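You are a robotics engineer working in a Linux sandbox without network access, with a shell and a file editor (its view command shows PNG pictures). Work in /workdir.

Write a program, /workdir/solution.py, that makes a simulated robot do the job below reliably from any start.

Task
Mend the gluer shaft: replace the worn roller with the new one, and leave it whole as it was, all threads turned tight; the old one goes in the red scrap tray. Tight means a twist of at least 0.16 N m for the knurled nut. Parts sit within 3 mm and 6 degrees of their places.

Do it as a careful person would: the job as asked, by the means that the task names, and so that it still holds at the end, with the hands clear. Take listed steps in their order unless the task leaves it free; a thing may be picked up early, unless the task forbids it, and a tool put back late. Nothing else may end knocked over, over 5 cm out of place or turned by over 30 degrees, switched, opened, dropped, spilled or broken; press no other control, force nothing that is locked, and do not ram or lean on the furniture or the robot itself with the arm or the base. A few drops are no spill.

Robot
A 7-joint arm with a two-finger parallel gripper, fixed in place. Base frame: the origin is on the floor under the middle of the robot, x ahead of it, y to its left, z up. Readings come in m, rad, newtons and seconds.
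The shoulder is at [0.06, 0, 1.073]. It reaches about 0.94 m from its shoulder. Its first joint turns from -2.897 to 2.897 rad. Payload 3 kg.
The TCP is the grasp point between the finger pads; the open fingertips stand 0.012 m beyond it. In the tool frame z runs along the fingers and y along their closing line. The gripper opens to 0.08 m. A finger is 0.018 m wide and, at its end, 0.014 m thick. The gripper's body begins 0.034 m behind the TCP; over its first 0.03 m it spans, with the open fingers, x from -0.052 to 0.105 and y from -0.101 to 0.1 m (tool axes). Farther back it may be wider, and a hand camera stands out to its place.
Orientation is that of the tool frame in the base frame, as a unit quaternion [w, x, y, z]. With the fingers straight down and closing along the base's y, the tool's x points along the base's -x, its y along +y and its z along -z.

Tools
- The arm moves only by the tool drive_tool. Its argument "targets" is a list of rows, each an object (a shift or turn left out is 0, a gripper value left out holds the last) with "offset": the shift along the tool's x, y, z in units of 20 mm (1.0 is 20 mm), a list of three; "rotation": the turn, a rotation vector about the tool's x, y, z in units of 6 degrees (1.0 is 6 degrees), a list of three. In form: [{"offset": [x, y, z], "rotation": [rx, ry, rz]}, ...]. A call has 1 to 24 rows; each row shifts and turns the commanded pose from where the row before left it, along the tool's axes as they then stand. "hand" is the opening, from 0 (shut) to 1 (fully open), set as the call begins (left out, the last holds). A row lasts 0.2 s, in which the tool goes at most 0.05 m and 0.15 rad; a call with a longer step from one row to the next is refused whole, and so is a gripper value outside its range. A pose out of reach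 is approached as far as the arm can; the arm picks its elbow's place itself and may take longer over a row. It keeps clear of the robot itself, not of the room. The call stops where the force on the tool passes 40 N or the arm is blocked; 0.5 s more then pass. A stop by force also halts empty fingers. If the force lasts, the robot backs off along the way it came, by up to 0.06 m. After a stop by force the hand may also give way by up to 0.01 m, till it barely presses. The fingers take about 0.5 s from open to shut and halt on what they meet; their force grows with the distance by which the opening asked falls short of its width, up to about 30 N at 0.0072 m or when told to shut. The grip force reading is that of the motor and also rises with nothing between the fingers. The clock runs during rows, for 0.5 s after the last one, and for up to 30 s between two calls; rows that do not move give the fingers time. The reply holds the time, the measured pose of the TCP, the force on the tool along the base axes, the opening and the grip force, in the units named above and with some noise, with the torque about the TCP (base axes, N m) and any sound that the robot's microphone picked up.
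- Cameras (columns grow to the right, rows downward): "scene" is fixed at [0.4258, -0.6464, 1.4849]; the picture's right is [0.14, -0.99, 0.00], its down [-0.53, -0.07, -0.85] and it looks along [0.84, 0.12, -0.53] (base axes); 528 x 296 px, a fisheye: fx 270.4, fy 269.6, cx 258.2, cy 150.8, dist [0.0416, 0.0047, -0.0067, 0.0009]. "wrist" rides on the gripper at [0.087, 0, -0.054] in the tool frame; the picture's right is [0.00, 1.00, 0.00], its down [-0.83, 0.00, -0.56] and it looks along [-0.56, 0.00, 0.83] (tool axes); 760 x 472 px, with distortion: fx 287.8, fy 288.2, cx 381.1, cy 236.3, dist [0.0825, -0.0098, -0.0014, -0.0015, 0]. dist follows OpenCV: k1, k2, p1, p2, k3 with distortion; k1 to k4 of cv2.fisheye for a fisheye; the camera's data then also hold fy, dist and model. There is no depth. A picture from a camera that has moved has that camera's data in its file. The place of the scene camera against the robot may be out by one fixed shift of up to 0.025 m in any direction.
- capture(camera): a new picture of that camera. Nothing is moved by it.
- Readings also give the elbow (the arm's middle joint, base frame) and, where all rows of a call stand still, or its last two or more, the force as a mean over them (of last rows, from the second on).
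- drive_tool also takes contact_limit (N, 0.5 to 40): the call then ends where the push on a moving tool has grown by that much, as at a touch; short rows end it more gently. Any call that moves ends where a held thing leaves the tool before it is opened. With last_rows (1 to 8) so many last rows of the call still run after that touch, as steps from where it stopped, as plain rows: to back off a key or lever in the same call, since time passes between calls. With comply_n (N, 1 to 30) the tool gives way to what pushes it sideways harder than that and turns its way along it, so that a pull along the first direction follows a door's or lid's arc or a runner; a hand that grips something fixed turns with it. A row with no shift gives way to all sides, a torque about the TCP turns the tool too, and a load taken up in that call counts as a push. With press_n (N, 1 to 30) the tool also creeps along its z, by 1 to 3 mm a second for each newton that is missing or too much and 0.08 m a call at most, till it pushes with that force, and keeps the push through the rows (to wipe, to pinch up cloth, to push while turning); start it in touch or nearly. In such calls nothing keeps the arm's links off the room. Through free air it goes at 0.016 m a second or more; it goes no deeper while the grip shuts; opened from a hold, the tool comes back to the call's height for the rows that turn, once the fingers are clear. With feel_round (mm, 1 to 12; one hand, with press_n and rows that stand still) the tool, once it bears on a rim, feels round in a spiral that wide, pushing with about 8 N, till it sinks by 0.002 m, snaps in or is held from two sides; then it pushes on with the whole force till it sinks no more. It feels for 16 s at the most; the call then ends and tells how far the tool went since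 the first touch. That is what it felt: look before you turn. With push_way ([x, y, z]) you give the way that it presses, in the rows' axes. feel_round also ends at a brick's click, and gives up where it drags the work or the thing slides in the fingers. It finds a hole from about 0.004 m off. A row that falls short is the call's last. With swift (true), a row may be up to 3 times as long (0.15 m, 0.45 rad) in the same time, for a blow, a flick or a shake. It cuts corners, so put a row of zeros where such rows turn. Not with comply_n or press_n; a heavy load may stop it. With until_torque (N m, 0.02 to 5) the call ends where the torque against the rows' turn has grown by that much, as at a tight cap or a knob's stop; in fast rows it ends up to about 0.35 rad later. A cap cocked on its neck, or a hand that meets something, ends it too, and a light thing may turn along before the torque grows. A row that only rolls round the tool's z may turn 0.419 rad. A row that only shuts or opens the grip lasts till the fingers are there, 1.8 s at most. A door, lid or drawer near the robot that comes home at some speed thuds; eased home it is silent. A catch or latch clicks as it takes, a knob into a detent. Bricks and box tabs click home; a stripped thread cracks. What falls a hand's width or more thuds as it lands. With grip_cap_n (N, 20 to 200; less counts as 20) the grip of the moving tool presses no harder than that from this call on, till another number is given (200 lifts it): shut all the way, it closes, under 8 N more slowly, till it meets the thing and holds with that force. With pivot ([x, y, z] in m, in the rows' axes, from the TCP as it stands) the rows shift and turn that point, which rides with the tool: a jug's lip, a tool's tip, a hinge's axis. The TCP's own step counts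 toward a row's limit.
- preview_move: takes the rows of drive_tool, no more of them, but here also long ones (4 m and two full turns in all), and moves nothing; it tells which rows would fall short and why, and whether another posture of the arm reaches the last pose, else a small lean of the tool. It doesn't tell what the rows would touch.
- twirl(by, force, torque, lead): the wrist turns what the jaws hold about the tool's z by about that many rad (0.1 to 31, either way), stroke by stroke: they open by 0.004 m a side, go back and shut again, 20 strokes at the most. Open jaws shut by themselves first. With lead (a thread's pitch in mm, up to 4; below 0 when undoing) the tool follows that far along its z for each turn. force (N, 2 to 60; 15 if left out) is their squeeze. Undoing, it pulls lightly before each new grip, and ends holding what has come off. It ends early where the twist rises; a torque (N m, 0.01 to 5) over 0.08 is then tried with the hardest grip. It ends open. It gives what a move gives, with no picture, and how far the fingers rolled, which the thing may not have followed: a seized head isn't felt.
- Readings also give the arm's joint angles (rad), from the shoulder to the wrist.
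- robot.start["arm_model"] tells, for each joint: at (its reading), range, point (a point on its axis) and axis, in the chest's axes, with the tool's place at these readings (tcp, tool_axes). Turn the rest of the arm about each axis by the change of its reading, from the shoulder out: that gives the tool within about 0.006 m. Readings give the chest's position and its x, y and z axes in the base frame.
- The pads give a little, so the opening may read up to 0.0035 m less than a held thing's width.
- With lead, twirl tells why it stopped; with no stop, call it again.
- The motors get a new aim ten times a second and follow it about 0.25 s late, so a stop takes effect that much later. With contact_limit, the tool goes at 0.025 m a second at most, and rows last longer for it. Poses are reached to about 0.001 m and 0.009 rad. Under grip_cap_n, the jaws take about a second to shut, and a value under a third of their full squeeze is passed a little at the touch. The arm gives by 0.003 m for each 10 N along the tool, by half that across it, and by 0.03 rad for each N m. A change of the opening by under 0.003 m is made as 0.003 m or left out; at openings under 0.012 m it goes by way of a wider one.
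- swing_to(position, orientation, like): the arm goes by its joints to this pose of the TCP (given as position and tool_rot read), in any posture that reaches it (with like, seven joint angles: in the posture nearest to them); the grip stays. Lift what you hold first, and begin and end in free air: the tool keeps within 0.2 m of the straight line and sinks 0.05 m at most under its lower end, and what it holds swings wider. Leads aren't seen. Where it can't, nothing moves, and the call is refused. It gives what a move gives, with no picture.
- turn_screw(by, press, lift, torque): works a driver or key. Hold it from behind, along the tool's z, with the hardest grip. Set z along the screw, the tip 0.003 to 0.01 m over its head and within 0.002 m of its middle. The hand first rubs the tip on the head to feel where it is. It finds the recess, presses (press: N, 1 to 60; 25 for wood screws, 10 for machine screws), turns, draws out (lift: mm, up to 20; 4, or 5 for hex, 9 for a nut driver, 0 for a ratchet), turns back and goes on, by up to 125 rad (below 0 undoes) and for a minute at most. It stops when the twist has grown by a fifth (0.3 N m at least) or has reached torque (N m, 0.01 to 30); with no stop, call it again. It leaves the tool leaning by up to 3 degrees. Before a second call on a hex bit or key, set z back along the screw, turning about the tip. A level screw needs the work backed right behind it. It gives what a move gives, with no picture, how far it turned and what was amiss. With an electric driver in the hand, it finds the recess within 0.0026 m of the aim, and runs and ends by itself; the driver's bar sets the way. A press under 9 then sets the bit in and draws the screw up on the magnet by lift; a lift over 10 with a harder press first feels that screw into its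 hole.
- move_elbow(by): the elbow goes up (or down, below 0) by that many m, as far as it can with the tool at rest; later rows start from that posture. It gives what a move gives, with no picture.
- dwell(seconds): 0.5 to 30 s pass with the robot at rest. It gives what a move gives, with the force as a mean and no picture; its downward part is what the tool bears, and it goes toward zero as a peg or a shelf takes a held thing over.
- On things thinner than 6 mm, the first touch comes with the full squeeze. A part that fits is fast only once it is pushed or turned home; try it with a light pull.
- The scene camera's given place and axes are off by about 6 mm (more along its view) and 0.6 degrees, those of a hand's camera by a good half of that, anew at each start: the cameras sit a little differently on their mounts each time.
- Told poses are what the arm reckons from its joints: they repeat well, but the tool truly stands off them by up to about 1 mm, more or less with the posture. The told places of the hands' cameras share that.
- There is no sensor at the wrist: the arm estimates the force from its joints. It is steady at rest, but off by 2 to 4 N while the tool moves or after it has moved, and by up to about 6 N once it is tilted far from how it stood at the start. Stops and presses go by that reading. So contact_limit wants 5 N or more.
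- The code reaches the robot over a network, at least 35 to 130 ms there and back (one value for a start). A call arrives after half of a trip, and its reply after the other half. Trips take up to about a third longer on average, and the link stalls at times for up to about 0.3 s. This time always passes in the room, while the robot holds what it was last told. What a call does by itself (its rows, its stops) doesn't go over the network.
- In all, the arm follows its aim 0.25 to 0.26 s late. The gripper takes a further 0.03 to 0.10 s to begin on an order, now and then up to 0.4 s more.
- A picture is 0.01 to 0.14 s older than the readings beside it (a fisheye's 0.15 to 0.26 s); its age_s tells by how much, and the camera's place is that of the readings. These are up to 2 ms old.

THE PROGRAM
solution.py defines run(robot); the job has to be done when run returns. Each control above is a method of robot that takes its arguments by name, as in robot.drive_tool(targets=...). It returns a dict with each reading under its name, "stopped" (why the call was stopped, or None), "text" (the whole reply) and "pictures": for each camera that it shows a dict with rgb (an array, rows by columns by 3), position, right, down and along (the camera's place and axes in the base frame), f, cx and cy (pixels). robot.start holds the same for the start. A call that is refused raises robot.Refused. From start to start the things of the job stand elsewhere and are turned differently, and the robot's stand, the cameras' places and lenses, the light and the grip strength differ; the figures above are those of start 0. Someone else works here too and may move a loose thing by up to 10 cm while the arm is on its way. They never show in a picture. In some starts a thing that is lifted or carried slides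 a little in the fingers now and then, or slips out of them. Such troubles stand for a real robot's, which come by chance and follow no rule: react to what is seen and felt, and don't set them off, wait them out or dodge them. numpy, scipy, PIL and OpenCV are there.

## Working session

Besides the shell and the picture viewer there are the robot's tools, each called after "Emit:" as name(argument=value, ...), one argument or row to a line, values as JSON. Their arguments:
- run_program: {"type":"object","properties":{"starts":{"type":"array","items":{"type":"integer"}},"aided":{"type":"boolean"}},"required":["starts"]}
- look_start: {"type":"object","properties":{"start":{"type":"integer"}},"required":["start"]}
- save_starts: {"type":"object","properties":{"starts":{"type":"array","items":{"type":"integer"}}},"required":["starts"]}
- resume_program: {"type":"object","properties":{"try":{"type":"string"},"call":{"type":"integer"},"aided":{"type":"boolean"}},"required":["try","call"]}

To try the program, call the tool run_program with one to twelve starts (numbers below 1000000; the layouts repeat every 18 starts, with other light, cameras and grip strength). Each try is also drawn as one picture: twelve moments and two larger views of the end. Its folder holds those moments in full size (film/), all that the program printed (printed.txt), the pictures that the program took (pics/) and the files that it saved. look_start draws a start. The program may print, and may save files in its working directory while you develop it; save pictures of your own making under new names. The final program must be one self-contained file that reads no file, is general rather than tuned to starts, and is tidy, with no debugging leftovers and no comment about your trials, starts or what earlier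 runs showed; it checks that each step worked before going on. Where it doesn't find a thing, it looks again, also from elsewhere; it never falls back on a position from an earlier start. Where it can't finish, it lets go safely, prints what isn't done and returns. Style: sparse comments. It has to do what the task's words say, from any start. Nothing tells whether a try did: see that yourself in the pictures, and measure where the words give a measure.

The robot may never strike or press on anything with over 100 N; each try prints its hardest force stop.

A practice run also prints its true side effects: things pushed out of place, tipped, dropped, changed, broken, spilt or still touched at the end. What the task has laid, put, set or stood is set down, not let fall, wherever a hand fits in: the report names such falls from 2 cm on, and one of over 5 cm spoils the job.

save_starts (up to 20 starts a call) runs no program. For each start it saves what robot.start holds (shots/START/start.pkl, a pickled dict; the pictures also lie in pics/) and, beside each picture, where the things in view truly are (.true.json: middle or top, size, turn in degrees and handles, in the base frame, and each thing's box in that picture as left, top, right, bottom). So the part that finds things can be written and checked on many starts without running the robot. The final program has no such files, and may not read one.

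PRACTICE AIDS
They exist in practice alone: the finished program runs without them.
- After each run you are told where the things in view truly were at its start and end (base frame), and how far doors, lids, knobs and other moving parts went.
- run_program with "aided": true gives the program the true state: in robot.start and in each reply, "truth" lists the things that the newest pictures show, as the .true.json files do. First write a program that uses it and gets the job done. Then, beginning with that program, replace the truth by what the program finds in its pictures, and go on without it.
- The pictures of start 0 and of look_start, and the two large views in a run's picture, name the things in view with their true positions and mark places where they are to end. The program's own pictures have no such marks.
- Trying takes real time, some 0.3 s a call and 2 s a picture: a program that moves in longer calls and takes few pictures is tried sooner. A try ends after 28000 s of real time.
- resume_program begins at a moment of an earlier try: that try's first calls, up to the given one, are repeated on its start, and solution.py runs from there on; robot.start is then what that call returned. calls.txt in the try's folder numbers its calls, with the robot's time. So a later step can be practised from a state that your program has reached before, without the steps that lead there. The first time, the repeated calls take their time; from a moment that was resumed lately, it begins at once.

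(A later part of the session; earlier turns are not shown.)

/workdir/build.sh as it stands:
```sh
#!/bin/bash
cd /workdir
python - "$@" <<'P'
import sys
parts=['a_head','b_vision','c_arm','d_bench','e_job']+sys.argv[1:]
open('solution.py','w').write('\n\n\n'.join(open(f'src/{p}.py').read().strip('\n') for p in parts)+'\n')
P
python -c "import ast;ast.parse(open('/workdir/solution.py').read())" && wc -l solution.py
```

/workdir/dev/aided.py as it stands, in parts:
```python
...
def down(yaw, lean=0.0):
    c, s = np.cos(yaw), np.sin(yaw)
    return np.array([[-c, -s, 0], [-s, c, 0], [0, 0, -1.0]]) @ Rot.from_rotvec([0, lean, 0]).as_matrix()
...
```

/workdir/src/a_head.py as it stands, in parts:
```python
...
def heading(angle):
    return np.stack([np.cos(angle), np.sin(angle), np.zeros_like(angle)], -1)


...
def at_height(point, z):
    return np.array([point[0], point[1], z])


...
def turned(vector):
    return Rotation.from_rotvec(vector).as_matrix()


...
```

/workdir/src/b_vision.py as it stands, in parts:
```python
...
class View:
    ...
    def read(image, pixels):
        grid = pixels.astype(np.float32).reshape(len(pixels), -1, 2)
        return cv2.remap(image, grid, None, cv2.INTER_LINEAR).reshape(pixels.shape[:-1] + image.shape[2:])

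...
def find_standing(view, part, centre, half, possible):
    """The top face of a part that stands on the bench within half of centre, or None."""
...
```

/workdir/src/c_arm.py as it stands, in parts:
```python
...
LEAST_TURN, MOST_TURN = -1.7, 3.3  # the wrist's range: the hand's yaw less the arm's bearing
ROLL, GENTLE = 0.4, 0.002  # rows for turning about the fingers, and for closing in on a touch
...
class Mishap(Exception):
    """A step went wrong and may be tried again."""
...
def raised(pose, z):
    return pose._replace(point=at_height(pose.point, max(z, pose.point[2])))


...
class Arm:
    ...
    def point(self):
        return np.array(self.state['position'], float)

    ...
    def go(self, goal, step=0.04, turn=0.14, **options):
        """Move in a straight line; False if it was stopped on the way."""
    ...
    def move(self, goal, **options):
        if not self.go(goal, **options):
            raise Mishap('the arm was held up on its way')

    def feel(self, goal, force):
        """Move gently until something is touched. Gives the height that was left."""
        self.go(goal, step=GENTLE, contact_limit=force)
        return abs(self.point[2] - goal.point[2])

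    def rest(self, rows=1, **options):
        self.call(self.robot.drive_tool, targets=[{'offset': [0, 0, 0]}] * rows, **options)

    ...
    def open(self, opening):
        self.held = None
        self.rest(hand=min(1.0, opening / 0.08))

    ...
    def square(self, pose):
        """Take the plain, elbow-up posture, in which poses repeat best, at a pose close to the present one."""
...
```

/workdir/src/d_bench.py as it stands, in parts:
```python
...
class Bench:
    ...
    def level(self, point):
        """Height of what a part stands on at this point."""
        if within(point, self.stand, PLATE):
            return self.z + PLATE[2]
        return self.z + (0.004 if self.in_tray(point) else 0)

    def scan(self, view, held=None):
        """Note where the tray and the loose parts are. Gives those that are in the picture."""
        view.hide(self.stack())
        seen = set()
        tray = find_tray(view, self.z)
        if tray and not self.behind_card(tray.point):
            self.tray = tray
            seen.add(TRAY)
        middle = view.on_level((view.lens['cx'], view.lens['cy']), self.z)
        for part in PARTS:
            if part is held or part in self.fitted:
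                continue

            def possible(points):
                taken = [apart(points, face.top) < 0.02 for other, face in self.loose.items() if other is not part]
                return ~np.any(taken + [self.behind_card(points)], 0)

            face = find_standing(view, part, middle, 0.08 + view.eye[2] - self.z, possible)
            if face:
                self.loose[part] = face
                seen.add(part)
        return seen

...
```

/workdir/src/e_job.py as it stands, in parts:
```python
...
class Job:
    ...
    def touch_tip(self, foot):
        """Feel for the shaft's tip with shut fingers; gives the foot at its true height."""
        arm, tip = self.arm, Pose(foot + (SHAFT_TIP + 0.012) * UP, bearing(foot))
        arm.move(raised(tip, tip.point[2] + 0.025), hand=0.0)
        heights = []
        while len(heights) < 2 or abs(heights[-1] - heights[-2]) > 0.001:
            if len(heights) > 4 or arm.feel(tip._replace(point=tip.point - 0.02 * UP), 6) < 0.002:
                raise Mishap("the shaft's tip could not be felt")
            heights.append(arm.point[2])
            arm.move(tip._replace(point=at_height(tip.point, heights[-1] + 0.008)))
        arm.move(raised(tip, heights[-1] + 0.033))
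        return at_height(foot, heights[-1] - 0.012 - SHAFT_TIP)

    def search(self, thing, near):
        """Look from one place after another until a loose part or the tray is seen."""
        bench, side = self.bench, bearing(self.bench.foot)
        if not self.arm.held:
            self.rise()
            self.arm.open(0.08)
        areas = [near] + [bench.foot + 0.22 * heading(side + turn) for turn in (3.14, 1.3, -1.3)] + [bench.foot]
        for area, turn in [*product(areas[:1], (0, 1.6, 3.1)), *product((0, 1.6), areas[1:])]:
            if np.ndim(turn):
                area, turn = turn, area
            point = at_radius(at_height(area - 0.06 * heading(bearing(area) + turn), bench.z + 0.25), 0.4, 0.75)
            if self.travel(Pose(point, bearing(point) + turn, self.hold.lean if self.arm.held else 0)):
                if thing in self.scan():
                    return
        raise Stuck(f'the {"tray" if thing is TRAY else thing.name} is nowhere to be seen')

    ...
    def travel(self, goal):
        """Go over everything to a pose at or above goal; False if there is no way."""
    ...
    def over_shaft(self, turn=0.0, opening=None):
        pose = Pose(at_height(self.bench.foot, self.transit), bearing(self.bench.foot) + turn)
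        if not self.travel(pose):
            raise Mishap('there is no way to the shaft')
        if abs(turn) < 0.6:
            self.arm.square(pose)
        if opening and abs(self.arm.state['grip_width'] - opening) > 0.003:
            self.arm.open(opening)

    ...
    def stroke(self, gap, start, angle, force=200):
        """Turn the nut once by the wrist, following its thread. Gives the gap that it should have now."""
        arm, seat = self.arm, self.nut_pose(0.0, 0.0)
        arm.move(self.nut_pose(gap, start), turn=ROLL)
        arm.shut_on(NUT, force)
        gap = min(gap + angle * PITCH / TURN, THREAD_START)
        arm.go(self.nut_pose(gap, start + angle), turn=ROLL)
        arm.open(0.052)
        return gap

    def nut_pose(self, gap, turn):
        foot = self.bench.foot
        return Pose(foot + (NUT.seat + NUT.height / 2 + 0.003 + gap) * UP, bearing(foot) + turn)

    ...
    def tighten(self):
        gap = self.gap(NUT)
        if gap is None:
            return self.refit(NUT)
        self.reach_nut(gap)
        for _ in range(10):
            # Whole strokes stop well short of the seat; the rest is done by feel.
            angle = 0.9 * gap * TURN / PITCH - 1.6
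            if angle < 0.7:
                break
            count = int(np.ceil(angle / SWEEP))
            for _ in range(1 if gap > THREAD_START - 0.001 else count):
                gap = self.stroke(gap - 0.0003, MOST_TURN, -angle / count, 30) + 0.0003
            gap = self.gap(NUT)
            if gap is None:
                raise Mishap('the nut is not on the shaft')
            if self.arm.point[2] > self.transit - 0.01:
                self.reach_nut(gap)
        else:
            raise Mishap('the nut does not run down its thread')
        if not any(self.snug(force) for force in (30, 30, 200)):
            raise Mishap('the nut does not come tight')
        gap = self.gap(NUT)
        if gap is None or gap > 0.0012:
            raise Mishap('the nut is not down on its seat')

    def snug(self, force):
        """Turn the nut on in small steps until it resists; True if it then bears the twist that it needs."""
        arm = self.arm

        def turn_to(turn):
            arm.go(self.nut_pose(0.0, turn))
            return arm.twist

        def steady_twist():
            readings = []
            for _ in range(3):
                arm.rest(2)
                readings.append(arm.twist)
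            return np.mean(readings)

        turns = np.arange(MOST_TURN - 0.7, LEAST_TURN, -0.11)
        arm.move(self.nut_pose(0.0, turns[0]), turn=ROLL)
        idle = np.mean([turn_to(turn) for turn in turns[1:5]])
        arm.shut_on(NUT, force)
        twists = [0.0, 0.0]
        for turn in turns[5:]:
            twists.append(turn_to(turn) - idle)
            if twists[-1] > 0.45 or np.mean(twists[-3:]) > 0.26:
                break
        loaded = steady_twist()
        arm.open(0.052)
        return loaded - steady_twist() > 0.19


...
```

```bash
cd /workdir
python - <<'E'
def sub(f,a,b,n=1):
    s=open(f).read(); assert s.count(a)>=1,(f,a); s=s.replace(a,b) if n==0 else s.replace(a,b,n); open(f,'w').write(s)
A,B,J='src/c_arm.py','src/d_bench.py','src/e_job.py'
sub(A,'''        if not self.go(goal, **options):
            raise Mishap('the arm was held up on its way')

    def feel(self, goal, force):
        """Move gently until something is touched. Gives the height that was left."""
        self.go(goal, step=GENTLE, contact_limit=force)
        return abs(self.point[2] - goal.point[2])
''','''        """Move through free air. Half of the error that is left goes into the next move, so that none builds up."""
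        if not self.go(goal, **options):
            raise Mishap('the arm was held up on its way')
        self.pose = self.pose._replace(point=(self.pose.point + self.point) / 2)
        self.aim = self.aim @ turned(Rotation.from_matrix(self.aim.T @ self.axes).as_rotvec() / 2)

    def feel(self, goal, force):
        """Move gently up or down. Gives how far short of the goal a touch ended the move."""
        return 0.0 if self.go(goal, step=GENTLE, contact_limit=force) else abs(self.point[2] - goal.point[2])

    def is_at(self, pose):
        return np.linalg.norm(self.point - pose.point) < 0.0015 and np.allclose(self.pose[1:], pose[1:], atol=0.01)
''')
sub(B,'''            if face:
                self.loose[part] = face
''','''            if face and self.level(face.top) > self.z:
                face = find_standing(view, part, at_height(face.top, self.level(face.top)), 0.02, possible) or face
            if face:
                self.loose[part] = face
''')
sub(J,'''        areas = [near] + [bench.foot + 0.22 * heading(side + turn) for turn in (3.14, 1.3, -1.3)] + [bench.foot]
        for area, turn in [*product(areas[:1], (0, 1.6, 3.1)), *product((0, 1.6), areas[1:])]:
            if np.ndim(turn):
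                area, turn = turn, area
''','''        areas = [bench.foot + 0.22 * heading(side + turn) for turn in (3.14, 1.3, -1.3)] + [bench.foot]
        for area, turn in [(near, turn) for turn in (0, 1.6, 3.1)] + [(area, turn) for turn in (0, 1.6) for area in areas]:
''')
sub(J,'''        if not self.travel(pose):
            raise Mishap('there is no way to the shaft')
        if abs(turn) < 0.6:
            self.arm.square(pose)
''','''        if not self.arm.is_at(pose):
            if not self.travel(pose):
                raise Mishap('there is no way to the shaft')
            if abs(turn) < 0.6:
                self.arm.square(pose)
''')
sub(J,'''        arm, seat = self.arm, self.nut_pose(0.0, 0.0)
''','''        arm = self.arm
''')
sub(J,"arm.move(raised(tip, heights[-1] + 0.033))","arm.move(raised(tip, heights[-1] + 0.033), hand=1.0)")
sub(J,'''        if not any(self.snug(force) for force in (30, 30, 200)):
            raise Mishap('the nut does not come tight')
''','''        twists = []
        for force in 30, 30, 200, 200:
            twists.append(self.snug(force))
            if twists[-1] > 0.35 or sum(twist > 0.2 for twist in twists) > 1:
                break
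        else:
            raise Mishap('the nut does not come tight')
''')
sub(J,'''"""Turn the nut on in small steps until it resists; True if it then bears the twist that it needs."""''','''"""Turn the nut on in small steps until it resists. Gives the twist that falls away on letting go."""''')
sub(J,'''        def steady_twist():
            readings = []
            for _ in range(3):
                arm.rest(2)
                readings.append(arm.twist)
            return np.mean(readings)

''','')
sub(J,'''        twists = [0.0, 0.0]
''','''        twists = [0.0] * 3
''')
sub(J,'''np.mean(twists[-3:]) > 0.26:
                break
        loaded = steady_twist()
        arm.open(0.052)
        return loaded - steady_twist() > 0.19
''','''np.mean(twists[-4:]) > 0.28:
                break
        arm.rest(3)
        loaded = arm.twist
        arm.open(0.052)
        arm.rest(3)
        return loaded - arm.twist
''')
sub(J,"LEAST_TURN, -0.11)","LEAST_TURN, -0.09)")
sub(J,"for turn in turns[1:5]])","for turn in turns[1:7]])")
sub(J,"for turn in turns[5:]:","for turn in turns[7:]:")
sub(J,"turns = np.arange(MOST_TURN - 0.7,","turns = np.arange(MOST_TURN - 0.3,")
E
./build.sh z_debug
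```

```text
1287 solution.py
```

Emit:
run_program(
  starts=[0,5,10,12,17,1],
  aided=true,
)

```text
start 0: the program ran to its end; ended at 418 s after 283 calls; force stops 0; side effects: none; picture: runs/016_start0/film.png
truly, at the start (base frame, m): shaft collar middle [0.689, 0.336, 0.776], turned -45.0 degrees; belt roller middle [0.689, 0.336, 0.793], turned -45.0 degrees; short spacer sleeve middle [0.689, 0.336, 0.811], turned -45.0 degrees; new roller middle [0.773, 0.122, 0.751], turned 125.0 degrees; long spacer sleeve middle [0.689, 0.336, 0.853], turned -45.0 degrees; knurled nut middle [0.689, 0.336, 0.874], turned -45.0 degrees; worn roller middle [0.689, 0.336, 0.829], turned -45.0 degrees; red scrap tray top [0.877, 0.269, 0.744], turned -45.0 degrees
truly, at the end (base frame, m): shaft collar middle [0.69, 0.336, 0.776], turned -45.0 degrees; belt roller middle [0.69, 0.336, 0.793], turned -45.0 degrees; new roller middle [0.69, 0.336, 0.829], turned 136.0 degrees; long spacer sleeve middle [0.69, 0.336, 0.853], turned -44.0 degrees; knurled nut middle [0.689, 0.336, 0.874], turned 74.0 degrees; worn roller middle [0.878, 0.268, 0.755], turned -4.0 degrees; red scrap tray top [0.877, 0.269, 0.744], turned -45.0 degrees; scrap tray middle [0.877, 0.269, 0.752], turned -45.0 degrees; leaflet middle [1.001, 0.505, 0.873], turned -51.0 degrees
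Trying again: the arm was held up on its way.
The new roller is on the shaft, the nut is tight and the worn roller is in the scrap tray.

start 5: the program ran to its end; ended at 443 s after 281 calls; force stops 0; side effects: none; picture: runs/016_start5/film.png
truly, at the start (base frame, m): belt roller middle [0.15, 0.725, 0.793], turned 0.0 degrees; new roller middle [0.303, 0.766, 0.751], turned 139.0 degrees; long spacer sleeve middle [0.15, 0.725, 0.853], turned 0.0 degrees; knurled nut middle [0.15, 0.725, 0.874], turned 0.0 degrees; worn roller middle [0.15, 0.725, 0.829], turned 0.0 degrees; red scrap tray top [0.247, 0.629, 0.744], turned 69.0 degrees; scrap tray middle [0.247, 0.629, 0.752], turned 69.0 degrees
truly, at the end (base frame, m): shaft collar middle [0.15, 0.725, 0.776], turned 0.0 degrees; belt roller middle [0.15, 0.725, 0.793], turned 0.0 degrees; short spacer sleeve middle [0.15, 0.725, 0.811], turned 0.0 degrees; new roller middle [0.15, 0.725, 0.829], turned 0.0 degrees; long spacer sleeve middle [0.15, 0.726, 0.853], turned 1.0 degrees; knurled nut middle [0.15, 0.725, 0.874], turned 126.0 degrees; worn roller middle [0.246, 0.631, 0.755], turned 53.0 degrees; red scrap tray top [0.247, 0.63, 0.744], turned 69.0 degrees; scrap tray middle [0.247, 0.63, 0.752], turned 69.0 degrees
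The new roller is on the shaft, the nut is tight and the worn roller is in the scrap tray.

start 10: the program ran to its end; ended at 444 s after 324 calls; force stops 0; side effects: none; picture: runs/016_start10/film.png
truly, at the start (base frame, m): shaft collar middle [0.407, 0.548, 0.776], turned -45.0 degrees; belt roller middle [0.407, 0.548, 0.793], turned -45.0 degrees; new roller middle [0.575, 0.588, 0.751], turned 100.0 degrees; long spacer sleeve middle [0.407, 0.548, 0.853], turned -45.0 degrees; knurled nut middle [0.407, 0.548, 0.874], turned -45.0 degrees; worn roller middle [0.407, 0.548, 0.829], turned -45.0 degrees; red scrap tray top [0.544, 0.349, 0.744], turned -41.0 degrees
truly, at the end (base frame, m): shaft collar middle [0.406, 0.548, 0.776], turned -45.0 degrees; belt roller middle [0.406, 0.548, 0.793], turned -45.0 degrees; short spacer sleeve middle [0.406, 0.548, 0.811], turned -45.0 degrees; new roller middle [0.406, 0.548, 0.829], turned 135.0 degrees; long spacer sleeve middle [0.407, 0.548, 0.853], turned -47.0 degrees; knurled nut middle [0.407, 0.548, 0.874], turned 73.0 degrees; worn roller middle [0.544, 0.348, 0.755], turned -75.0 degrees; red scrap tray top [0.544, 0.349, 0.744], turned -41.0 degrees; scrap tray middle [0.544, 0.349, 0.752], turned -41.0 degrees
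Trying again: the worn roller slipped out of the fingers.
Trying again: the spacer sleeve slipped out of the fingers.
The new roller is on the shaft, the nut is tight and the worn roller is in the scrap tray.

start 12: the program ran to its end; ended at 414 s after 293 calls; force stops 0; side effects: none; picture: runs/016_start12/film.png
truly, at the start (base frame, m): belt roller middle [0.689, 0.336, 0.793], turned -45.0 degrees; new roller middle [0.799, 0.161, 0.751], turned 114.0 degrees; long spacer sleeve middle [0.689, 0.336, 0.853], turned -45.0 degrees; knurled nut middle [0.689, 0.336, 0.874], turned -45.0 degrees; worn roller middle [0.689, 0.336, 0.829], turned -45.0 degrees; red scrap tray top [0.877, 0.269, 0.744], turned -45.0 degrees
truly, at the end (base frame, m): belt roller middle [0.689, 0.336, 0.793], turned -45.0 degrees; new roller middle [0.689, 0.336, 0.829], turned 134.0 degrees; long spacer sleeve middle [0.69, 0.336, 0.853], turned -46.0 degrees; knurled nut middle [0.689, 0.336, 0.874], turned -7.0 degrees; worn roller middle [0.877, 0.268, 0.755], turned -4.0 degrees; red scrap tray top [0.877, 0.269, 0.744], turned -45.0 degrees; scrap tray middle [0.877, 0.269, 0.752], turned -45.0 degrees; leaflet middle [0.952, 0.527, 0.873], turned -56.0 degrees
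Trying again: the arm was held up on its way.
Trying again: the arm was held up on its way.
Trying again: the arm was held up on its way.
The new roller is on the shaft, the nut is tight and the worn roller is in the scrap tray.

start 17: the program ran to its end; ended at 2431 s after 2637 calls; force stops 0; side effects: none; picture: runs/016_start17/film.png
truly, at the start (base frame, m): shaft collar middle [0.548, 0.548, 0.776], turned -45.0 degrees; belt roller middle [0.548, 0.548, 0.793], turned -45.0 degrees; short spacer sleeve middle [0.548, 0.548, 0.811], turned -45.0 degrees; new roller middle [0.609, 0.351, 0.751], turned -162.0 degrees; knurled nut middle [0.548, 0.548, 0.874], turned -45.0 degrees; worn roller middle [0.548, 0.548, 0.829], turned -45.0 degrees; red scrap tray top [0.735, 0.481, 0.744], turned -45.0 degrees
truly, at the end (base frame, m): belt roller middle [0.548, 0.548, 0.793], turned -45.0 degrees; new roller middle [0.548, 0.548, 0.829], turned -166.0 degrees; long spacer sleeve middle [0.548, 0.548, 0.853], turned -73.0 degrees; knurled nut middle [0.548, 0.548, 0.873], turned -34.0 degrees; worn roller middle [0.736, 0.482, 0.755], turned 124.0 degrees; red scrap tray top [0.736, 0.481, 0.744], turned -45.0 degrees; leaflet middle [0.727, 0.722, 0.873], turned -45.0 degrees; scrap tray middle [0.736, 0.481, 0.752], turned -45.0 degrees
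Trying again: the new roller slipped out of the fingers.
Trying again: the new roller slipped out of the fingers.
Trying again: the hand met something on its way to the new roller.
Trying again: the knurled nut slipped out of the fingers.
Trying again: the nut does not come tight.
Trying again: the nut does not come tight.
Trying again: the nut does not come tight.
Trying again: the nut does not come tight.
Trying again: the nut does not come tight.
Trying again: the nut does not come tight.
Trying again: the nut does not come tight.
Trying again: the nut does not come tight.
Trying again: the nut does not come tight.
Trying again: the nut does not come tight.
Stopped: the nut does not come tight. Not done: tighten the nut, check the scrap tray.

start 1: the program ran to its end; ended at 436 s after 301 calls; force stops 0; side effects: none; picture: runs/016_start1/film.png
truly, at the start (base frame, m): belt roller middle [0.3, 0.575, 0.793], turned 0.0 degrees; new roller middle [0.49, 0.444, 0.751], turned -101.0 degrees; long spacer sleeve middle [0.3, 0.575, 0.853], turned 0.0 degrees; knurled nut middle [0.3, 0.575, 0.874], turned 0.0 degrees; worn roller middle [0.3, 0.575, 0.829], turned 0.0 degrees; red scrap tray top [0.482, 0.631, 0.744], turned 120.0 degrees
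truly, at the end (base frame, m): belt roller middle [0.3, 0.575, 0.793], turned 0.0 degrees; new roller middle [0.3, 0.575, 0.829], turned -60.0 degrees; long spacer sleeve middle [0.3, 0.575, 0.853], turned -5.0 degrees; knurled nut middle [0.3, 0.575, 0.874], turned 124.0 degrees; worn roller middle [0.483, 0.632, 0.755], turned 10.0 degrees; red scrap tray top [0.482, 0.631, 0.744], turned 120.0 degrees; scrap tray middle [0.482, 0.631, 0.752], turned 120.0 degrees; leaflet middle [0.38, 0.854, 0.873], turned 2.0 degrees
Trying again: the spacer sleeve slipped out of the fingers.
Trying again: the spacer sleeve slipped out of the fingers.
The new roller is on the shaft, the nut is tight and the worn roller is in the scrap tray.
```

```bash
cd /workdir; grep -n "crack\|sound\|thud" runs/016_start17/log.txt | cut -c1-330; n=$(grep -n "tighten" runs/016_start17/log.txt | head -1 | cut -d: -f1); sed -n "$((n-22)),$((n+150))p" runs/016_start17/log.txt | grep -v "find_tray\|find_standing" | cut -c1-190 | grep -v "stroke.open\|stroke.shut"
```

```text
331:#225 339.4 refit.fetch.pick.rise n=6  p=[0.372, 0.5875, 0.9313] F=[0.5, 1.3, -1.6] Tz=0.2 w=0.0 g=24.6 q3=0.148 STOP stopped in row 6: the held thing left the tool; the commanded pose is  ['heard: thud']
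#235 348.5 refit.fetch.pick n=4 {'hand': 0.75} p=[0.4099, 0.5733, 0.7942] F=[-0.4, -0.2, -0.7] Tz=0.07 w=0.06 g=0.1 q3=0.08  
#236 SHOT 43 refit.fetch.pick.scan.look
#237 353.6 refit.fetch.pick.grip.feel n=21 {'contact_limit': 8} p=[0.41, 0.5726, 0.7539] F=[0.1, 0.4, -0.9] Tz=0.27 w=0.06 g=0.1 q3=0.075  
#238 355.0 refit.fetch.pick.grip.shut_on.rest n=1 {'hand': 0.0, 'grip_cap_n': 200} p=[0.4098, 0.5725, 0.7538] F=[-0.5, -0.4, -1.0] Tz=0.01 w=0.0387 g=31.1 q3=0.068  
#239 356.8 refit.fetch.pick.rise n=6  p=[0.4097, 0.5722, 0.9309] F=[0.3, 0.2, -3.5] Tz=0.04 w=0.0387 g=31.3 q3=0.103  
#241 358.6 refit.thread_on.over_shaft.travel n=4  p=[0.5478, 0.5482, 0.9296] F=[-0.5, -0.5, -1.6] Tz=0.11 w=0.0387 g=31.0 q3=0.099  
#242 359.4 refit.thread_on.over_shaft.square n=0  p=[0.5474, 0.5486, 0.9298] F=[-0.7, -0.3, -1.9] Tz=0.14 w=0.0387 g=31.4 q3=0.03  
#243 SHOT 44 refit.thread_on.scan.look
      find_held knurled nut [0.5471 0.5479 0.9308] tilt [0.2 0.3] share 0.92 err [-0.9 -0.1  0.8] yaw 0.0 truetilt 180 (0.2s)
#244 360.6 refit.thread_on n=1  p=[0.5481, 0.5494, 0.9064] F=[-1.1, -1.1, -1.6] Tz=-0.01 w=0.0387 g=31.6 q3=0.031  
#245 361.8 refit.thread_on.feel n=3 {'contact_limit': 8} p=[0.5483, 0.5493, 0.9003] F=[-0.9, -0.8, -1.7] Tz=0.27 w=0.0387 g=31.5 q3=0.031  
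#246 363.3 refit.thread_on.press.rest n=5 {'press_n': 6, 'comply_n': 3} p=[0.5483, 0.5489, 0.8924] F=[-0.8, -1.1, -2.5] Tz=-0.02 w=0.0386 g=30.4 q3=0.033  
#247 364.1 refit.thread_on.open.rest n=1 {'hand': 0.7} p=[0.5483, 0.549, 0.8925] F=[-0.8, -0.9, -1.2] Tz=-0.02 w=0.0555 g=0.1 q3=0.033  
#248 SHOT 45 refit.gap.look
      find_on_shaft knurled nut gap -0.49 true [0.548, 0.548, 0.873] 154.0 (0.0s)
#249 SHOT 46 tighten.gap.look
      find_on_shaft knurled nut gap -0.46 true [0.548, 0.548, 0.873] 154.0 (0.0s)
#250 365.3 tighten.reach_nut.over_shaft.travel.rise n=2  p=[0.5482, 0.5488, 0.9296] F=[-0.5, -0.7, -2.4] Tz=0.0 w=0.0555 g=0.1 q3=0.037  
#252 366.1 tighten.reach_nut.over_shaft.travel n=1  p=[0.5481, 0.5489, 0.9297] F=[-0.5, -0.6, -2.1] Tz=0.01 w=0.0555 g=0.0 q3=0.037  
#253 366.9 tighten.reach_nut.over_shaft.square n=0  p=[0.5481, 0.5489, 0.9296] F=[-0.6, -0.6, -2.0] Tz=0.01 w=0.0555 g=0.1 q3=0.037  
#254 372.3 tighten.reach_nut.feel n=24 {'contact_limit': 8} p=[0.5479, 0.5485, 0.8824] F=[-1.3, -0.5, -2.1] Tz=0.0 w=0.0555 g=0.1 q3=0.038  
#255 373.5 tighten.reach_nut.feel n=3 {'contact_limit': 8} p=[0.5482, 0.5484, 0.8761] F=[-1.1, 0.0, -2.5] Tz=0.28 w=0.0555 g=0.1 q3=0.038  
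#256 374.2 tighten.reach_nut n=1  p=[0.5482, 0.5485, 0.8761] F=[-1.1, 0.0, -2.6] Tz=0.28 w=0.0555 g=0.1 q3=0.038  
#257 376.4 tighten.snug n=8  p=[0.548, 0.5485, 0.877] F=[0.4, 0.3, -1.9] Tz=0.02 w=0.0555 g=0.0 q3=0.539  
#258 377.1 tighten.snug.turn_to n=1  p=[0.548, 0.5483, 0.8766] F=[-0.2, 0.6, -0.6] Tz=0.06 w=0.0555 g=0.1 q3=0.524  
#259 377.9 tighten.snug.turn_to n=1  p=[0.548, 0.5483, 0.8766] F=[0.0, 1.0, -1.0] Tz=-0.05 w=0.0555 g=0.2 q3=0.508  
#260 378.7 tighten.snug.turn_to n=1  p=[0.5481, 0.5483, 0.8768] F=[0.1, 0.6, -1.6] Tz=0.06 w=0.0555 g=0.1 q3=0.496  
#261 379.4 tighten.snug.turn_to n=1  p=[0.5482, 0.5481, 0.8768] F=[-0.4, -0.2, -0.8] Tz=0.02 w=0.0555 g=0.1 q3=0.48  
#262 380.2 tighten.snug.turn_to n=1  p=[0.5478, 0.5486, 0.8769] F=[-0.3, -0.5, -1.6] Tz=0.07 w=0.0555 g=0.0 q3=0.468  
#263 381.0 tighten.snug.turn_to n=1  p=[0.5479, 0.5484, 0.8768] F=[-0.2, -0.2, -2.0] Tz=0.17 w=0.0555 g=0.1 q3=0.452  
#264 381.9 tighten.snug.shut_on.rest n=1 {'hand': 0.0, 'grip_cap_n': 30} p=[0.5478, 0.5485, 0.8769] F=[0.0, 0.0, -1.9] Tz=0.17 w=0.0397 g=30.6 q3=0.454  
#265 382.7 tighten.snug.turn_to n=1  p=[0.548, 0.5484, 0.8769] F=[0.0, 0.0, -1.8] Tz=0.2 w=0.0397 g=31.2 q3=0.44  
#266 383.4 tighten.snug.turn_to n=1  p=[0.548, 0.5484, 0.8769] F=[-0.5, -0.2, -1.8] Tz=0.09 w=0.0397 g=30.3 q3=0.424  
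#267 384.4 tighten.snug.turn_to n=1  p=[0.548, 0.5485, 0.8769] F=[0.1, -0.3, -2.3] Tz=0.07 w=0.0397 g=31.0 q3=0.41  
#268 385.1 tighten.snug.turn_to n=1  p=[0.5483, 0.5482, 0.8769] F=[0.3, -0.3, -2.2] Tz=0.24 w=0.0397 g=30.9 q3=0.394  
#269 385.9 tighten.snug.turn_to n=1  p=[0.5482, 0.5483, 0.8769] F=[1.1, 0.1, -1.0] Tz=0.26 w=0.0397 g=31.0 q3=0.38  
#270 386.6 tighten.snug.turn_to n=1  p=[0.5481, 0.5483, 0.8769] F=[-0.1, -0.7, -1.7] Tz=0.21 w=0.0397 g=31.0 q3=0.367  
#271 387.4 tighten.snug.turn_to n=1  p=[0.5482, 0.548, 0.8769] F=[-0.9, -0.6, -1.0] Tz=0.29 w=0.0397 g=31.1 q3=0.351  
#272 388.2 tighten.snug.turn_to n=1  p=[0.5481, 0.5481, 0.8769] F=[-0.2, -0.5, -2.1] Tz=0.13 w=0.0397 g=31.3 q3=0.335  
#273 388.9 tighten.snug.turn_to n=1  p=[0.5484, 0.548, 0.8768] F=[-0.5, -0.5, -2.1] Tz=0.18 w=0.0397 g=30.9 q3=0.321  
#274 389.7 tighten.snug.turn_to n=1  p=[0.5476, 0.548, 0.877] F=[-0.7, -1.1, -1.6] Tz=0.12 w=0.0397 g=30.7 q3=0.307  
#275 390.4 tighten.snug.turn_to n=1  p=[0.548, 0.5478, 0.877] F=[-0.6, -0.5, -1.8] Tz=0.15 w=0.0397 g=30.9 q3=0.291  
#276 391.2 tighten.snug.turn_to n=1  p=[0.5477, 0.5481, 0.877] F=[-0.1, 0.3, -2.1] Tz=0.25 w=0.0397 g=30.9 q3=0.278  
#277 391.9 tighten.snug.turn_to n=1  p=[0.548, 0.5478, 0.877] F=[-0.6, -0.1, -1.7] Tz=0.09 w=0.0397 g=31.1 q3=0.262  
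#278 392.7 tighten.snug.turn_to n=1  p=[0.5477, 0.5482, 0.877] F=[-0.6, -0.8, -1.2] Tz=0.15 w=0.0397 g=31.1 q3=0.246  
#279 393.5 tighten.snug.turn_to n=1  p=[0.5478, 0.5482, 0.877] F=[-0.3, 0.4, -2.0] Tz=0.13 w=0.0397 g=30.6 q3=0.232  
#280 394.2 tighten.snug.turn_to n=1  p=[0.5477, 0.5483, 0.8769] F=[-0.3, 0.5, -1.7] Tz=0.25 w=0.0394 g=31.1 q3=0.218  
#281 395.0 tighten.snug.turn_to n=1  p=[0.5478, 0.5484, 0.8761] F=[-0.2, 0.4, -1.1] Tz=0.19 w=0.0394 g=31.1 q3=0.202  
#282 395.8 tighten.snug.turn_to n=1  p=[0.548, 0.5483, 0.8765] F=[0.1, 0.1, -1.4] Tz=0.15 w=0.0394 g=31.2 q3=0.188  
#283 396.6 tighten.snug.turn_to n=1  p=[0.5483, 0.5481, 0.8766] F=[0.4, 0.4, -2.0] Tz=0.1 w=0.0394 g=31.3 q3=0.171  
#284 397.3 tighten.snug.turn_to n=1  p=[0.5478, 0.5486, 0.8761] F=[0.6, 0.2, -1.4] Tz=0.12 w=0.0394 g=30.9 q3=0.157  
#285 398.1 tighten.snug.turn_to n=1  p=[0.548, 0.5486, 0.877] F=[0.9, 0.4, -0.8] Tz=0.06 w=0.0394 g=30.8 q3=0.141  
#286 398.9 tighten.snug.turn_to n=1  p=[0.548, 0.5488, 0.8764] F=[0.5, 0.9, -1.3] Tz=0.03 w=0.0394 g=30.9 q3=0.127  
#287 399.6 tighten.snug.turn_to n=1  p=[0.5481, 0.5489, 0.8767] F=[-0.7, 0.1, -0.9] Tz=0.22 w=0.0394 g=30.8 q3=0.112  
#288 400.4 tighten.snug.turn_to n=1  p=[0.5485, 0.5484, 0.877] F=[-0.1, -0.5, -1.2] Tz=0.17 w=0.0394 g=30.9 q3=0.096  
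#289 401.1 tighten.snug.turn_to n=1  p=[0.5478, 0.5483, 0.8762] F=[-0.8, -0.6, -1.5] Tz=0.26 w=0.0394 g=30.8 q3=0.08  
#290 401.9 tighten.snug.turn_to n=1  p=[0.5479, 0.5484, 0.8768] F=[-1.3, -0.6, -2.2] Tz=0.12 w=0.0394 g=30.8 q3=0.066  
#291 402.7 tighten.snug.turn_to n=1  p=[0.5482, 0.5483, 0.8766] F=[-0.4, -0.8, -1.9] Tz=0.14 w=0.0394 g=31.2 q3=0.049  
#292 403.4 tighten.snug.turn_to n=1  p=[0.5479, 0.5486, 0.8769] F=[0.0, -0.2, -1.2] Tz=0.3 w=0.0394 g=31.4 q3=0.035  
#293 404.2 tighten.snug.turn_to n=1  p=[0.5479, 0.5487, 0.876] F=[0.2, -0.4, -2.0] Tz=0.13 w=0.0394 g=31.0 q3=0.019  
#294 404.9 tighten.snug.turn_to n=1  p=[0.5479, 0.5486, 0.876] F=[0.5, -0.2, -1.0] Tz=0.14 w=0.0394 g=30.9 q3=-0.026  
#295 405.7 tighten.snug.turn_to n=1  p=[0.5481, 0.5485, 0.8762] F=[0.7, 0.4, -1.6] Tz=0.24 w=0.0394 g=30.9 q3=-0.04  
#296 406.5 tighten.snug.turn_to n=1  p=[0.5479, 0.5486, 0.8763] F=[-0.1, 0.1, -1.3] Tz=0.13 w=0.0394 g=30.6 q3=-0.059  
#297 407.2 tighten.snug.turn_to n=1  p=[0.548, 0.5484, 0.8765] F=[0.1, 0.5, -1.7] Tz=0.06 w=0.0394 g=31.4 q3=-0.072  
#298 408.0 tighten.snug.turn_to n=1  p=[0.5479, 0.5485, 0.8761] F=[0.2, 0.8, -1.5] Tz=0.13 w=0.0394 g=31.3 q3=-0.087  
#299 408.8 tighten.snug.turn_to n=1  p=[0.5479, 0.5486, 0.8763] F=[-0.5, 0.2, -0.7] Tz=0.2 w=0.0394 g=30.7 q3=-0.103  
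#300 409.5 tighten.snug.turn_to n=1  p=[0.5484, 0.5482, 0.8764] F=[0.4, 0.3, -0.9] Tz=0.07 w=0.0394 g=30.6 q3=-0.117  
#301 410.3 tighten.snug.turn_to n=1  p=[0.5478, 0.5486, 0.8763] F=[0.2, 0.2, -1.6] Tz=0.09 w=0.0394 g=31.5 q3=-0.133  
#302 411.1 tighten.snug.turn_to n=1  p=[0.548, 0.5484, 0.8764] F=[0.2, 0.5, -1.4] Tz=0.1 w=0.0394 g=31.1 q3=-0.147  
#303 411.8 tighten.snug.turn_to n=1  p=[0.548, 0.5484, 0.8762] F=[-0.3, -0.1, -0.8] Tz=0.06 w=0.0394 g=30.9 q3=-0.161  
#304 412.6 tighten.snug.turn_to n=1  p=[0.5481, 0.5484, 0.8765] F=[-0.3, 1.2, -0.9] Tz=0.07 w=0.0394 g=31.7 q3=-0.176  
#305 413.3 tighten.snug.turn_to n=1  p=[0.5481, 0.5488, 0.8766] F=[-0.3, 0.9, -1.4] Tz=0.17 w=0.0394 g=30.9 q3=-0.19  
#306 414.1 tighten.snug.turn_to n=1  p=[0.5484, 0.5486, 0.8763] F=[-0.2, 0.9, -1.6] Tz=0.2 w=0.0394 g=30.8 q3=-0.206  
#307 414.9 tighten.snug.turn_to n=1  p=[0.5477, 0.5487, 0.8763] F=[-0.5, -0.2, -0.7] Tz=0.0 w=0.0394 g=31.0 q3=-0.22  
#308 415.6 tighten.snug.turn_to n=1  p=[0.5473, 0.5485, 0.876] F=[-0.2, 0.9, -0.8] Tz=0.17 w=0.0394 g=30.4 q3=-0.234  
#309 416.5 tighten.snug.turn_to n=1  p=[0.5476, 0.5481, 0.8765] F=[-0.4, 0.4, -1.2] Tz=0.14 w=0.0394 g=31.1 q3=-0.25  
#310 417.3 tighten.snug.turn_to n=1  p=[0.5474, 0.5484, 0.8765] F=[1.0, 0.8, -1.3] Tz=0.12 w=0.0394 g=31.2 q3=-0.264  
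#311 418.4 tighten.snug.rest n=3  p=[0.5477, 0.5484, 0.8768] F=[1.0, 0.7, -1.3] Tz=0.12 w=0.0394 g=30.9 q3=-0.264  
#312 419.4 tighten.snug.open.rest n=1 {'hand': 0.6499999999999999} p=[0.5477, 0.5485, 0.8769] F=[0.8, 0.9, -1.3] Tz=0.12 w=0.0525 g=0.1 q3=-0.264  
#313 420.6 tighten.snug.rest n=3  p=[0.5476, 0.5484, 0.8768] F=[0.8, 0.9, -1.2] Tz=0.13 w=0.0525 g=0.0 q3=-0.264  
#314 423.5 tighten.snug n=12  p=[0.5478, 0.5487, 0.877] F=[-0.2, -0.6, -1.7] Tz=0.1 w=0.0525 g=0.0 q3=0.557  
#315 424.3 tighten.snug.turn_to n=1  p=[0.548, 0.5479, 0.8773] F=[-0.5, 0.4, -1.5] Tz=0.23 w=0.0525 g=0.1 q3=0.541  
#316 425.1 tighten.snug.turn_to n=1  p=[0.5479, 0.5479, 0.8773] F=[-0.5, 0.4, -0.9] Tz=0.19 w=0.0525 g=0.1 q3=0.527  
#317 425.9 tighten.snug.turn_to n=1  p=[0.5481, 0.548, 0.8773] F=[-0.8, 0.3, -0.8] Tz=-0.04 w=0.0525 g=0.0 q3=0.511  
#318 426.7 tighten.snug.turn_to n=1  p=[0.5481, 0.548, 0.8774] F=[-0.5, 0.7, -1.1] Tz=0.32 w=0.0525 g=0.1 q3=0.499  
#319 427.4 tighten.snug.turn_to n=1  p=[0.5484, 0.5477, 0.8772] F=[0.0, 0.2, -1.1] Tz=0.21 w=0.0525 g=0.0 q3=0.483  
#320 428.3 tighten.snug.turn_to n=1  p=[0.5477, 0.5483, 0.8773] F=[0.2, 0.1, -1.5] Tz=0.09 w=0.0525 g=0.0 q3=0.471  
#321 429.3 tighten.snug.shut_on.rest n=1 {'hand': 0.0, 'grip_cap_n': 30} p=[0.5479, 0.5481, 0.8771] F=[0.1, 0.1, -1.7] Tz=0.08 w=0.0394 g=30.9 q3=0.471  
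#322 430.1 tighten.snug.turn_to n=1  p=[0.5479, 0.5481, 0.8771] F=[0.2, 0.5, -1.9] Tz=0.04 w=0.0394 g=30.8 q3=0.456  
#323 430.8 tighten.snug.turn_to n=1  p=[0.5481, 0.5479, 0.8771] F=[0.4, 0.9, -1.7] Tz=0.14 w=0.0394 g=31.4 q3=0.442  
#324 431.6 tighten.snug.turn_to n=1  p=[0.548, 0.5479, 0.8771] F=[-0.5, 0.7, -1.3] Tz=0.19 w=0.0394 g=31.3 q3=0.428  
#325 432.3 tighten.snug.turn_to n=1  p=[0.548, 0.5479, 0.8771] F=[-0.1, 1.1, -2.1] Tz=0.07 w=0.0394 g=31.1 q3=0.412  
#326 433.1 tighten.snug.turn_to n=1  p=[0.548, 0.5479, 0.8771] F=[-0.6, 1.4, -2.0] Tz=0.07 w=0.0394 g=30.5 q3=0.398  
#327 433.9 tighten.snug.turn_to n=1  p=[0.548, 0.548, 0.8771] F=[-0.5, 0.5, -1.7] Tz=0.22 w=0.0394 g=31.1 q3=0.351  
#328 434.6 tighten.snug.turn_to n=1  p=[0.548, 0.548, 0.8771] F=[0.8, 0.6, -0.8] Tz=-0.01 w=0.0394 g=30.8 q3=0.337  
#329 435.4 tighten.snug.turn_to n=1  p=[0.548, 0.5479, 0.8771] F=[0.5, 0.7, -0.8] Tz=0.11 w=0.0394 g=31.1 q3=0.321  
#330 436.1 tighten.snug.turn_to n=1  p=[0.5478, 0.548, 0.877] F=[-0.1, 0.0, -1.3] Tz=0.06 w=0.0394 g=31.1 q3=0.309  
#331 436.9 tighten.snug.turn_to n=1  p=[0.5478, 0.5479, 0.8771] F=[0.1, 0.3, -1.3] Tz=-0.06 w=0.0394 g=31.0 q3=0.29  
#332 437.6 tighten.snug.turn_to n=1  p=[0.5473, 0.5482, 0.8768] F=[-0.5, 0.5, -1.2] Tz=0.21 w=0.0394 g=31.1 q3=0.276  
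#333 438.6 tighten.snug.turn_to n=1  p=[0.5476, 0.5481, 0.8768] F=[-0.4, 0.9, -1.6] Tz=-0.02 w=0.0394 g=31.2 q3=0.262  
#334 439.4 tighten.snug.turn_to n=1  p=[0.5473, 0.5483, 0.8768] F=[-0.5, -0.8, -2.0] Tz=0.13 w=0.0394 g=30.8 q3=0.246  
#335 440.1 tighten.snug.turn_to n=1  p=[0.5475, 0.5481, 0.8768] F=[0.3, 0.8, -2.0] Tz=0.06 w=0.0394 g=31.3 q3=0.232  
#336 440.9 tighten.snug.turn_to n=1  p=[0.5475, 0.5482, 0.8768] F=[-0.7, 0.6, -1.7] Tz=0.25 w=0.0394 g=30.7 q3=0.218  
#337 441.7 tighten.snug.turn_to n=1  p=[0.5473, 0.5485, 0.8768] F=[-0.7, 0.9, -1.3] Tz=0.29 w=0.0394 g=31.0 q3=0.202  
#338 442.4 tighten.snug.turn_to n=1  p=[0.5479, 0.548, 0.8766] F=[-0.4, 0.2, -1.4] Tz=0.18 w=0.0394 g=31.4 q3=0.187  
#339 443.2 tighten.snug.turn_to n=1  p=[0.5481, 0.5481, 0.8766] F=[-0.4, 1.2, -1.7] Tz=0.04 w=0.0394 g=31.4 q3=0.171  
#340 443.9 tighten.snug.turn_to n=1  p=[0.5478, 0.5484, 0.8766] F=[-0.3, 0.8, -1.5] Tz=0.17 w=0.0394 g=31.1 q3=0.159  
#341 444.7 tighten.snug.turn_to n=1  p=[0.5484, 0.548, 0.8766] F=[-0.8, 1.0, -1.3] Tz=0.24 w=0.0394 g=30.6 q3=0.141  
#342 445.5 tighten.snug.turn_to n=1  p=[0.5479, 0.5483, 0.8766] F=[0.2, 0.3, -1.3] Tz=0.18 w=0.0394 g=31.6 q3=0.127  
#343 446.2 tighten.snug.turn_to n=1  p=[0.5476, 0.5485, 0.8766] F=[-0.4, 0.7, -1.9] Tz=0.0 w=0.0394 g=31.1 q3=0.112  
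#344 447.0 tighten.snug.turn_to n=1  p=[0.5481, 0.5483, 0.8766] F=[-0.8, 0.5, -1.6] Tz=0.1 w=0.0394 g=31.2 q3=0.096  
#345 447.7 tighten.snug.turn_to n=1  p=[0.5482, 0.5484, 0.8768] F=[-0.8, 0.7, -1.1] Tz=0.17 w=0.0394 g=30.9 q3=0.08  
#346 448.5 tighten.snug.turn_to n=1  p=[0.5483, 0.5484, 0.8768] F=[-0.6, 0.2, -0.7] Tz=0.23 w=0.0394 g=31.4 q3=0.066  
#347 449.4 tighten.snug.turn_to n=1  p=[0.5483, 0.5479, 0.8768] F=[-0.5, 1.1, -0.4] Tz=0.1 w=0.0394 g=30.9 q3=0.049  
#348 450.1 tighten.snug.turn_to n=1  p=[0.5482, 0.548, 0.8768] F=[-0.3, 0.7, -0.7] Tz=0.31 w=0.0394 g=31.4 q3=0.035  
#349 450.9 tighten.snug.turn_to n=1  p=[0.548, 0.5483, 0.8768] F=[-0.1, 0.9, -0.7] Tz=-0.02 w=0.0394 g=31.1 q3=0.019  
#350 451.6 tighten.snug.turn_to n=1  p=[0.5484, 0.5481, 0.8768] F=[0.0, 0.2, -1.1] Tz=0.12 w=0.0394 g=31.1 q3=0.003  
#351 452.4 tighten.snug.turn_to n=1  p=[0.5479, 0.5483, 0.8767] F=[0.8, 0.1, -0.6] Tz=0.11 w=0.0394 g=30.8 q3=-0.01  
#352 453.1 tighten.snug.turn_to n=1  p=[0.5482, 0.5481, 0.8767] F=[0.6, 0.2, -1.6] Tz=0.16 w=0.0394 g=31.7 q3=-0.028  
#353 453.9 tighten.snug.turn_to n=1  p=[0.5478, 0.5484, 0.8767] F=[0.0, 0.1, -2.0] Tz=0.17 w=0.0394 g=31.0 q3=-0.042  
#354 454.7 tighten.snug.turn_to n=1  p=[0.5479, 0.5484, 0.8767] F=[-0.4, 0.1, -1.9] Tz=0.02 w=0.0394 g=31.2 q3=-0.058  
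#355 455.5 tighten.snug.turn_to n=1  p=[0.5482, 0.5485, 0.8768] F=[-0.3, 0.0, -1.6] Tz=0.02 w=0.0394 g=30.9 q3=-0.07  
#356 456.2 tighten.snug.turn_to n=1  p=[0.5483, 0.5479, 0.8768] F=[-1.0, 0.4, -1.5] Tz=0.16 w=0.0394 g=30.6 q3=-0.086  
#357 457.0 tighten.snug.turn_to n=1  p=[0.5482, 0.5481, 0.8768] F=[-0.6, -0.1, -1.9] Tz=0.07 w=0.0394 g=31.0 q3=-0.101  
#358 457.7 tighten.snug.turn_to n=1  p=[0.5486, 0.5479, 0.8768] F=[-0.4, -0.1, -1.7] Tz=0.18 w=0.0394 g=30.7 q3=-0.117  
#359 458.5 tighten.snug.turn_to n=1  p=[0.5478, 0.5484, 0.8769] F=[0.3, 1.2, -1.4] Tz=0.03 w=0.0394 g=30.8 q3=-0.133  
#360 459.3 tighten.snug.turn_to n=1  p=[0.5482, 0.5482, 0.8768] F=[0.7, 0.7, -1.7] Tz=0.14 w=0.0394 g=31.0 q3=-0.148  
#361 460.0 tighten.snug.turn_to n=1  p=[0.5479, 0.5487, 0.8769] F=[0.9, 0.5, -1.4] Tz=0.15 w=0.0394 g=31.1 q3=-0.161  
#362 460.8 tighten.snug.turn_to n=1  p=[0.5483, 0.5485, 0.8769] F=[1.3, 0.5, -1.5] Tz=0.21 w=0.0394 g=31.0 q3=-0.176  
#363 461.6 tighten.snug.turn_to n=1  p=[0.5484, 0.5486, 0.8769] F=[1.4, 0.5, -2.3] Tz=0.14 w=0.0394 g=31.4 q3=-0.192  
#364 462.3 tighten.snug.turn_to n=1  p=[0.5478, 0.5487, 0.8769] F=[0.3, -0.1, -1.7] Tz=0.19 w=0.0394 g=31.0 q3=-0.206  
#365 463.1 tighten.snug.turn_to n=1  p=[0.5477, 0.5487, 0.8768] F=[1.0, 0.5, -1.5] Tz=0.06 w=0.0394 g=30.7 q3=-0.223  
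#366 463.9 tighten.snug.turn_to n=1  p=[0.5477, 0.5486, 0.8768] F=[0.3, 0.8, -1.0] Tz=0.14 w=0.0394 g=30.8 q3=-0.267  
#367 464.6 tighten.snug.turn_to n=1  p=[0.5479, 0.5484, 0.8768] F=[0.1, -0.1, -1.5] Tz=0.11 w=0.0394 g=31.3 q3=-0.281  
#368 465.8 tighten.snug.rest n=3  p=[0.5478, 0.5484, 0.8768] F=[0.1, -0.3, -1.7] Tz=0.12 w=0.0394 g=30.8 q3=-0.281  
#369 466.8 tighten.snug.open.rest n=1 {'hand': 0.6499999999999999} p=[0.5478, 0.5484, 0.8768] F=[0.0, -0.2, -1.8] Tz=0.12 w=0.0523 g=0.0 q3=-0.281  
#370 467.9 tighten.snug.rest n=3  p=[0.5478, 0.5484, 0.8768] F=[0.0, -0.2, -1.7] Tz=0.12 w=0.0523 g=0.0 q3=-0.281  
#371 471.0 tighten.snug n=12  p=[0.5481, 0.5483, 0.8769] F=[-0.2, 0.2, -0.9] Tz=0.16 w=0.0523 g=0.1 q3=0.536  
#372 471.8 tighten.snug.turn_to n=1  p=[0.5477, 0.5487, 0.877] F=[0.0, 1.0, -1.3] Tz=0.09 w=0.0523 g=0.0 q3=0.525  
#373 472.6 tighten.snug.turn_to n=1  p=[0.5479, 0.5485, 0.8769] F=[0.4, 1.2, -2.1] Tz=0.16 w=0.0523 g=0.0 q3=0.511  
#374 473.3 tighten.snug.turn_to n=1  p=[0.548, 0.5484, 0.877] F=[0.7, 1.0, -1.9] Tz=0.18 w=0.0523 g=0.0 q3=0.497  
#375 474.1 tighten.snug.turn_to n=1  p=[0.5477, 0.5482, 0.8769] F=[0.8, 1.5, -1.6] Tz=0.14 w=0.0523 g=0.0 q3=0.483  
#376 474.9 tighten.snug.turn_to n=1  p=[0.5474, 0.5485, 0.8768] F=[0.9, 1.3, -0.6] Tz=0.14 w=0.0523 g=0.1 q3=0.469  
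#377 475.6 tighten.snug.turn_to n=1  p=[0.5476, 0.5482, 0.8766] F=[0.1, 1.1, -0.8] Tz=0.12 w=0.0523 g=0.1 q3=0.456  
#378 477.1 tighten.snug.shut_on.rest n=1 {'hand': 0.0, 'grip_cap_n': 200} p=[0.5477, 0.5481, 0.8766] F=[0.1, 0.9, -0.9] Tz=0.12 w=0.0395 g=31.3 q3=0.456  
#379 477.8 tighten.snug.turn_to n=1  p=[0.5479, 0.548, 0.8766] F=[1.1, 0.5, -0.8] Tz=0.2 w=0.0395 g=31.3 q3=0.442  
#380 478.6 tighten.snug.turn_to n=1  p=[0.5477, 0.5481, 0.8766] F=[1.2, 0.6, -0.9] Tz=0.14 w=0.0395 g=30.6 q3=0.426  
#381 479.4 tighten.snug.turn_to n=1  p=[0.5478, 0.5481, 0.8766] F=[1.5, 0.8, -0.7] Tz=0.07 w=0.0395 g=31.5 q3=0.412  
#382 480.1 tighten.snug.turn_to n=1  p=[0.5479, 0.5477, 0.8765] F=[1.2, 1.2, -1.4] Tz=0.08 w=0.0394 g=31.2 q3=0.398  
#383 480.9 tighten.snug.turn_to n=1  p=[0.5481, 0.5486, 0.8765] F=[1.1, 1.2, -1.8] Tz=0.1 w=0.0394 g=30.8 q3=0.382  
#384 481.6 tighten.snug.turn_to n=1  p=[0.5478, 0.5485, 0.8768] F=[0.0, 0.6, -0.9] Tz=0.21 w=0.0394 g=30.8 q3=0.367  
#385 482.4 tighten.snug.turn_to n=1  p=[0.548, 0.5481, 0.8768] F=[-0.7, 0.3, -0.9] Tz=0.15 w=0.0394 g=30.9 q3=0.351  
#386 483.2 tighten.snug.turn_to n=1  p=[0.5479, 0.5484, 0.8768] F=[0.1, 0.1, -1.0] Tz=0.02 w=0.0394 g=30.7 q3=0.337  
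#387 483.9 tighten.snug.turn_to n=1  p=[0.5481, 0.5481, 0.8768] F=[-0.3, -0.1, -1.1] Tz=0.19 w=0.0394 g=30.6 q3=0.323  
#388 484.7 tighten.snug.turn_to n=1  p=[0.548, 0.5482, 0.8768] F=[-0.4, -0.7, -1.6] Tz=-0.02 w=0.0394 g=31.2 q3=0.309  
#389 485.4 tighten.snug.turn_to n=1  p=[0.5479, 0.5481, 0.8769] F=[-0.8, -0.4, -1.5] Tz=0.12 w=0.0394 g=31.3 q3=0.293  
#390 486.2 tighten.snug.turn_to n=1  p=[0.5477, 0.5483, 0.8768] F=[-0.4, -0.5, -1.3] Tz=0.24 w=0.0394 g=31.0 q3=0.279  
#391 487.0 tighten.snug.turn_to n=1  p=[0.5481, 0.5477, 0.8762] F=[0.3, 0.0, -0.2] Tz=0.15 w=0.0394 g=31.0 q3=0.264  
#392 487.7 tighten.snug.turn_to n=1  p=[0.5478, 0.5482, 0.8764] F=[0.1, -0.2, -0.7] Tz=0.07 w=0.0394 g=31.0 q3=0.25  
#393 488.5 tighten.snug.turn_to n=1  p=[0.5479, 0.5481, 0.8761] F=[0.1, 0.1, -0.8] Tz=0.0 w=0.0394 g=31.3 q3=0.234  
#394 489.3 tighten.snug.turn_to n=1  p=[0.548, 0.548, 0.877] F=[0.0, 0.6, -0.8] Tz=0.13 w=0.0394 g=30.8 q3=0.22  
#395 490.1 tighten.snug.turn_to n=1  p=[0.548, 0.5481, 0.8769] F=[0.1, 0.3, -0.8] Tz=0.26 w=0.0394 g=31.3 q3=0.201  
#396 490.8 tighten.snug.turn_to n=1  p=[0.5481, 0.5481, 0.8769] F=[0.2, 0.6, -0.1] Tz=0.19 w=0.0394 g=31.2 q3=0.188  
#397 491.6 tighten.snug.turn_to n=1  p=[0.5475, 0.5483, 0.877] F=[0.1, 0.0, -0.9] Tz=0.11 w=0.0394 g=31.2 q3=0.173  
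#398 492.3 tighten.snug.turn_to n=1  p=[0.5474, 0.5485, 0.8765] F=[0.5, -0.6, -0.7] Tz=0.14 w=0.0394 g=31.6 q3=0.157  
#399 493.1 tighten.snug.turn_to n=1  p=[0.5476, 0.5484, 0.8766] F=[0.4, -0.1, -0.6] Tz=0.21 w=0.0394 g=30.8 q3=0.143  
```

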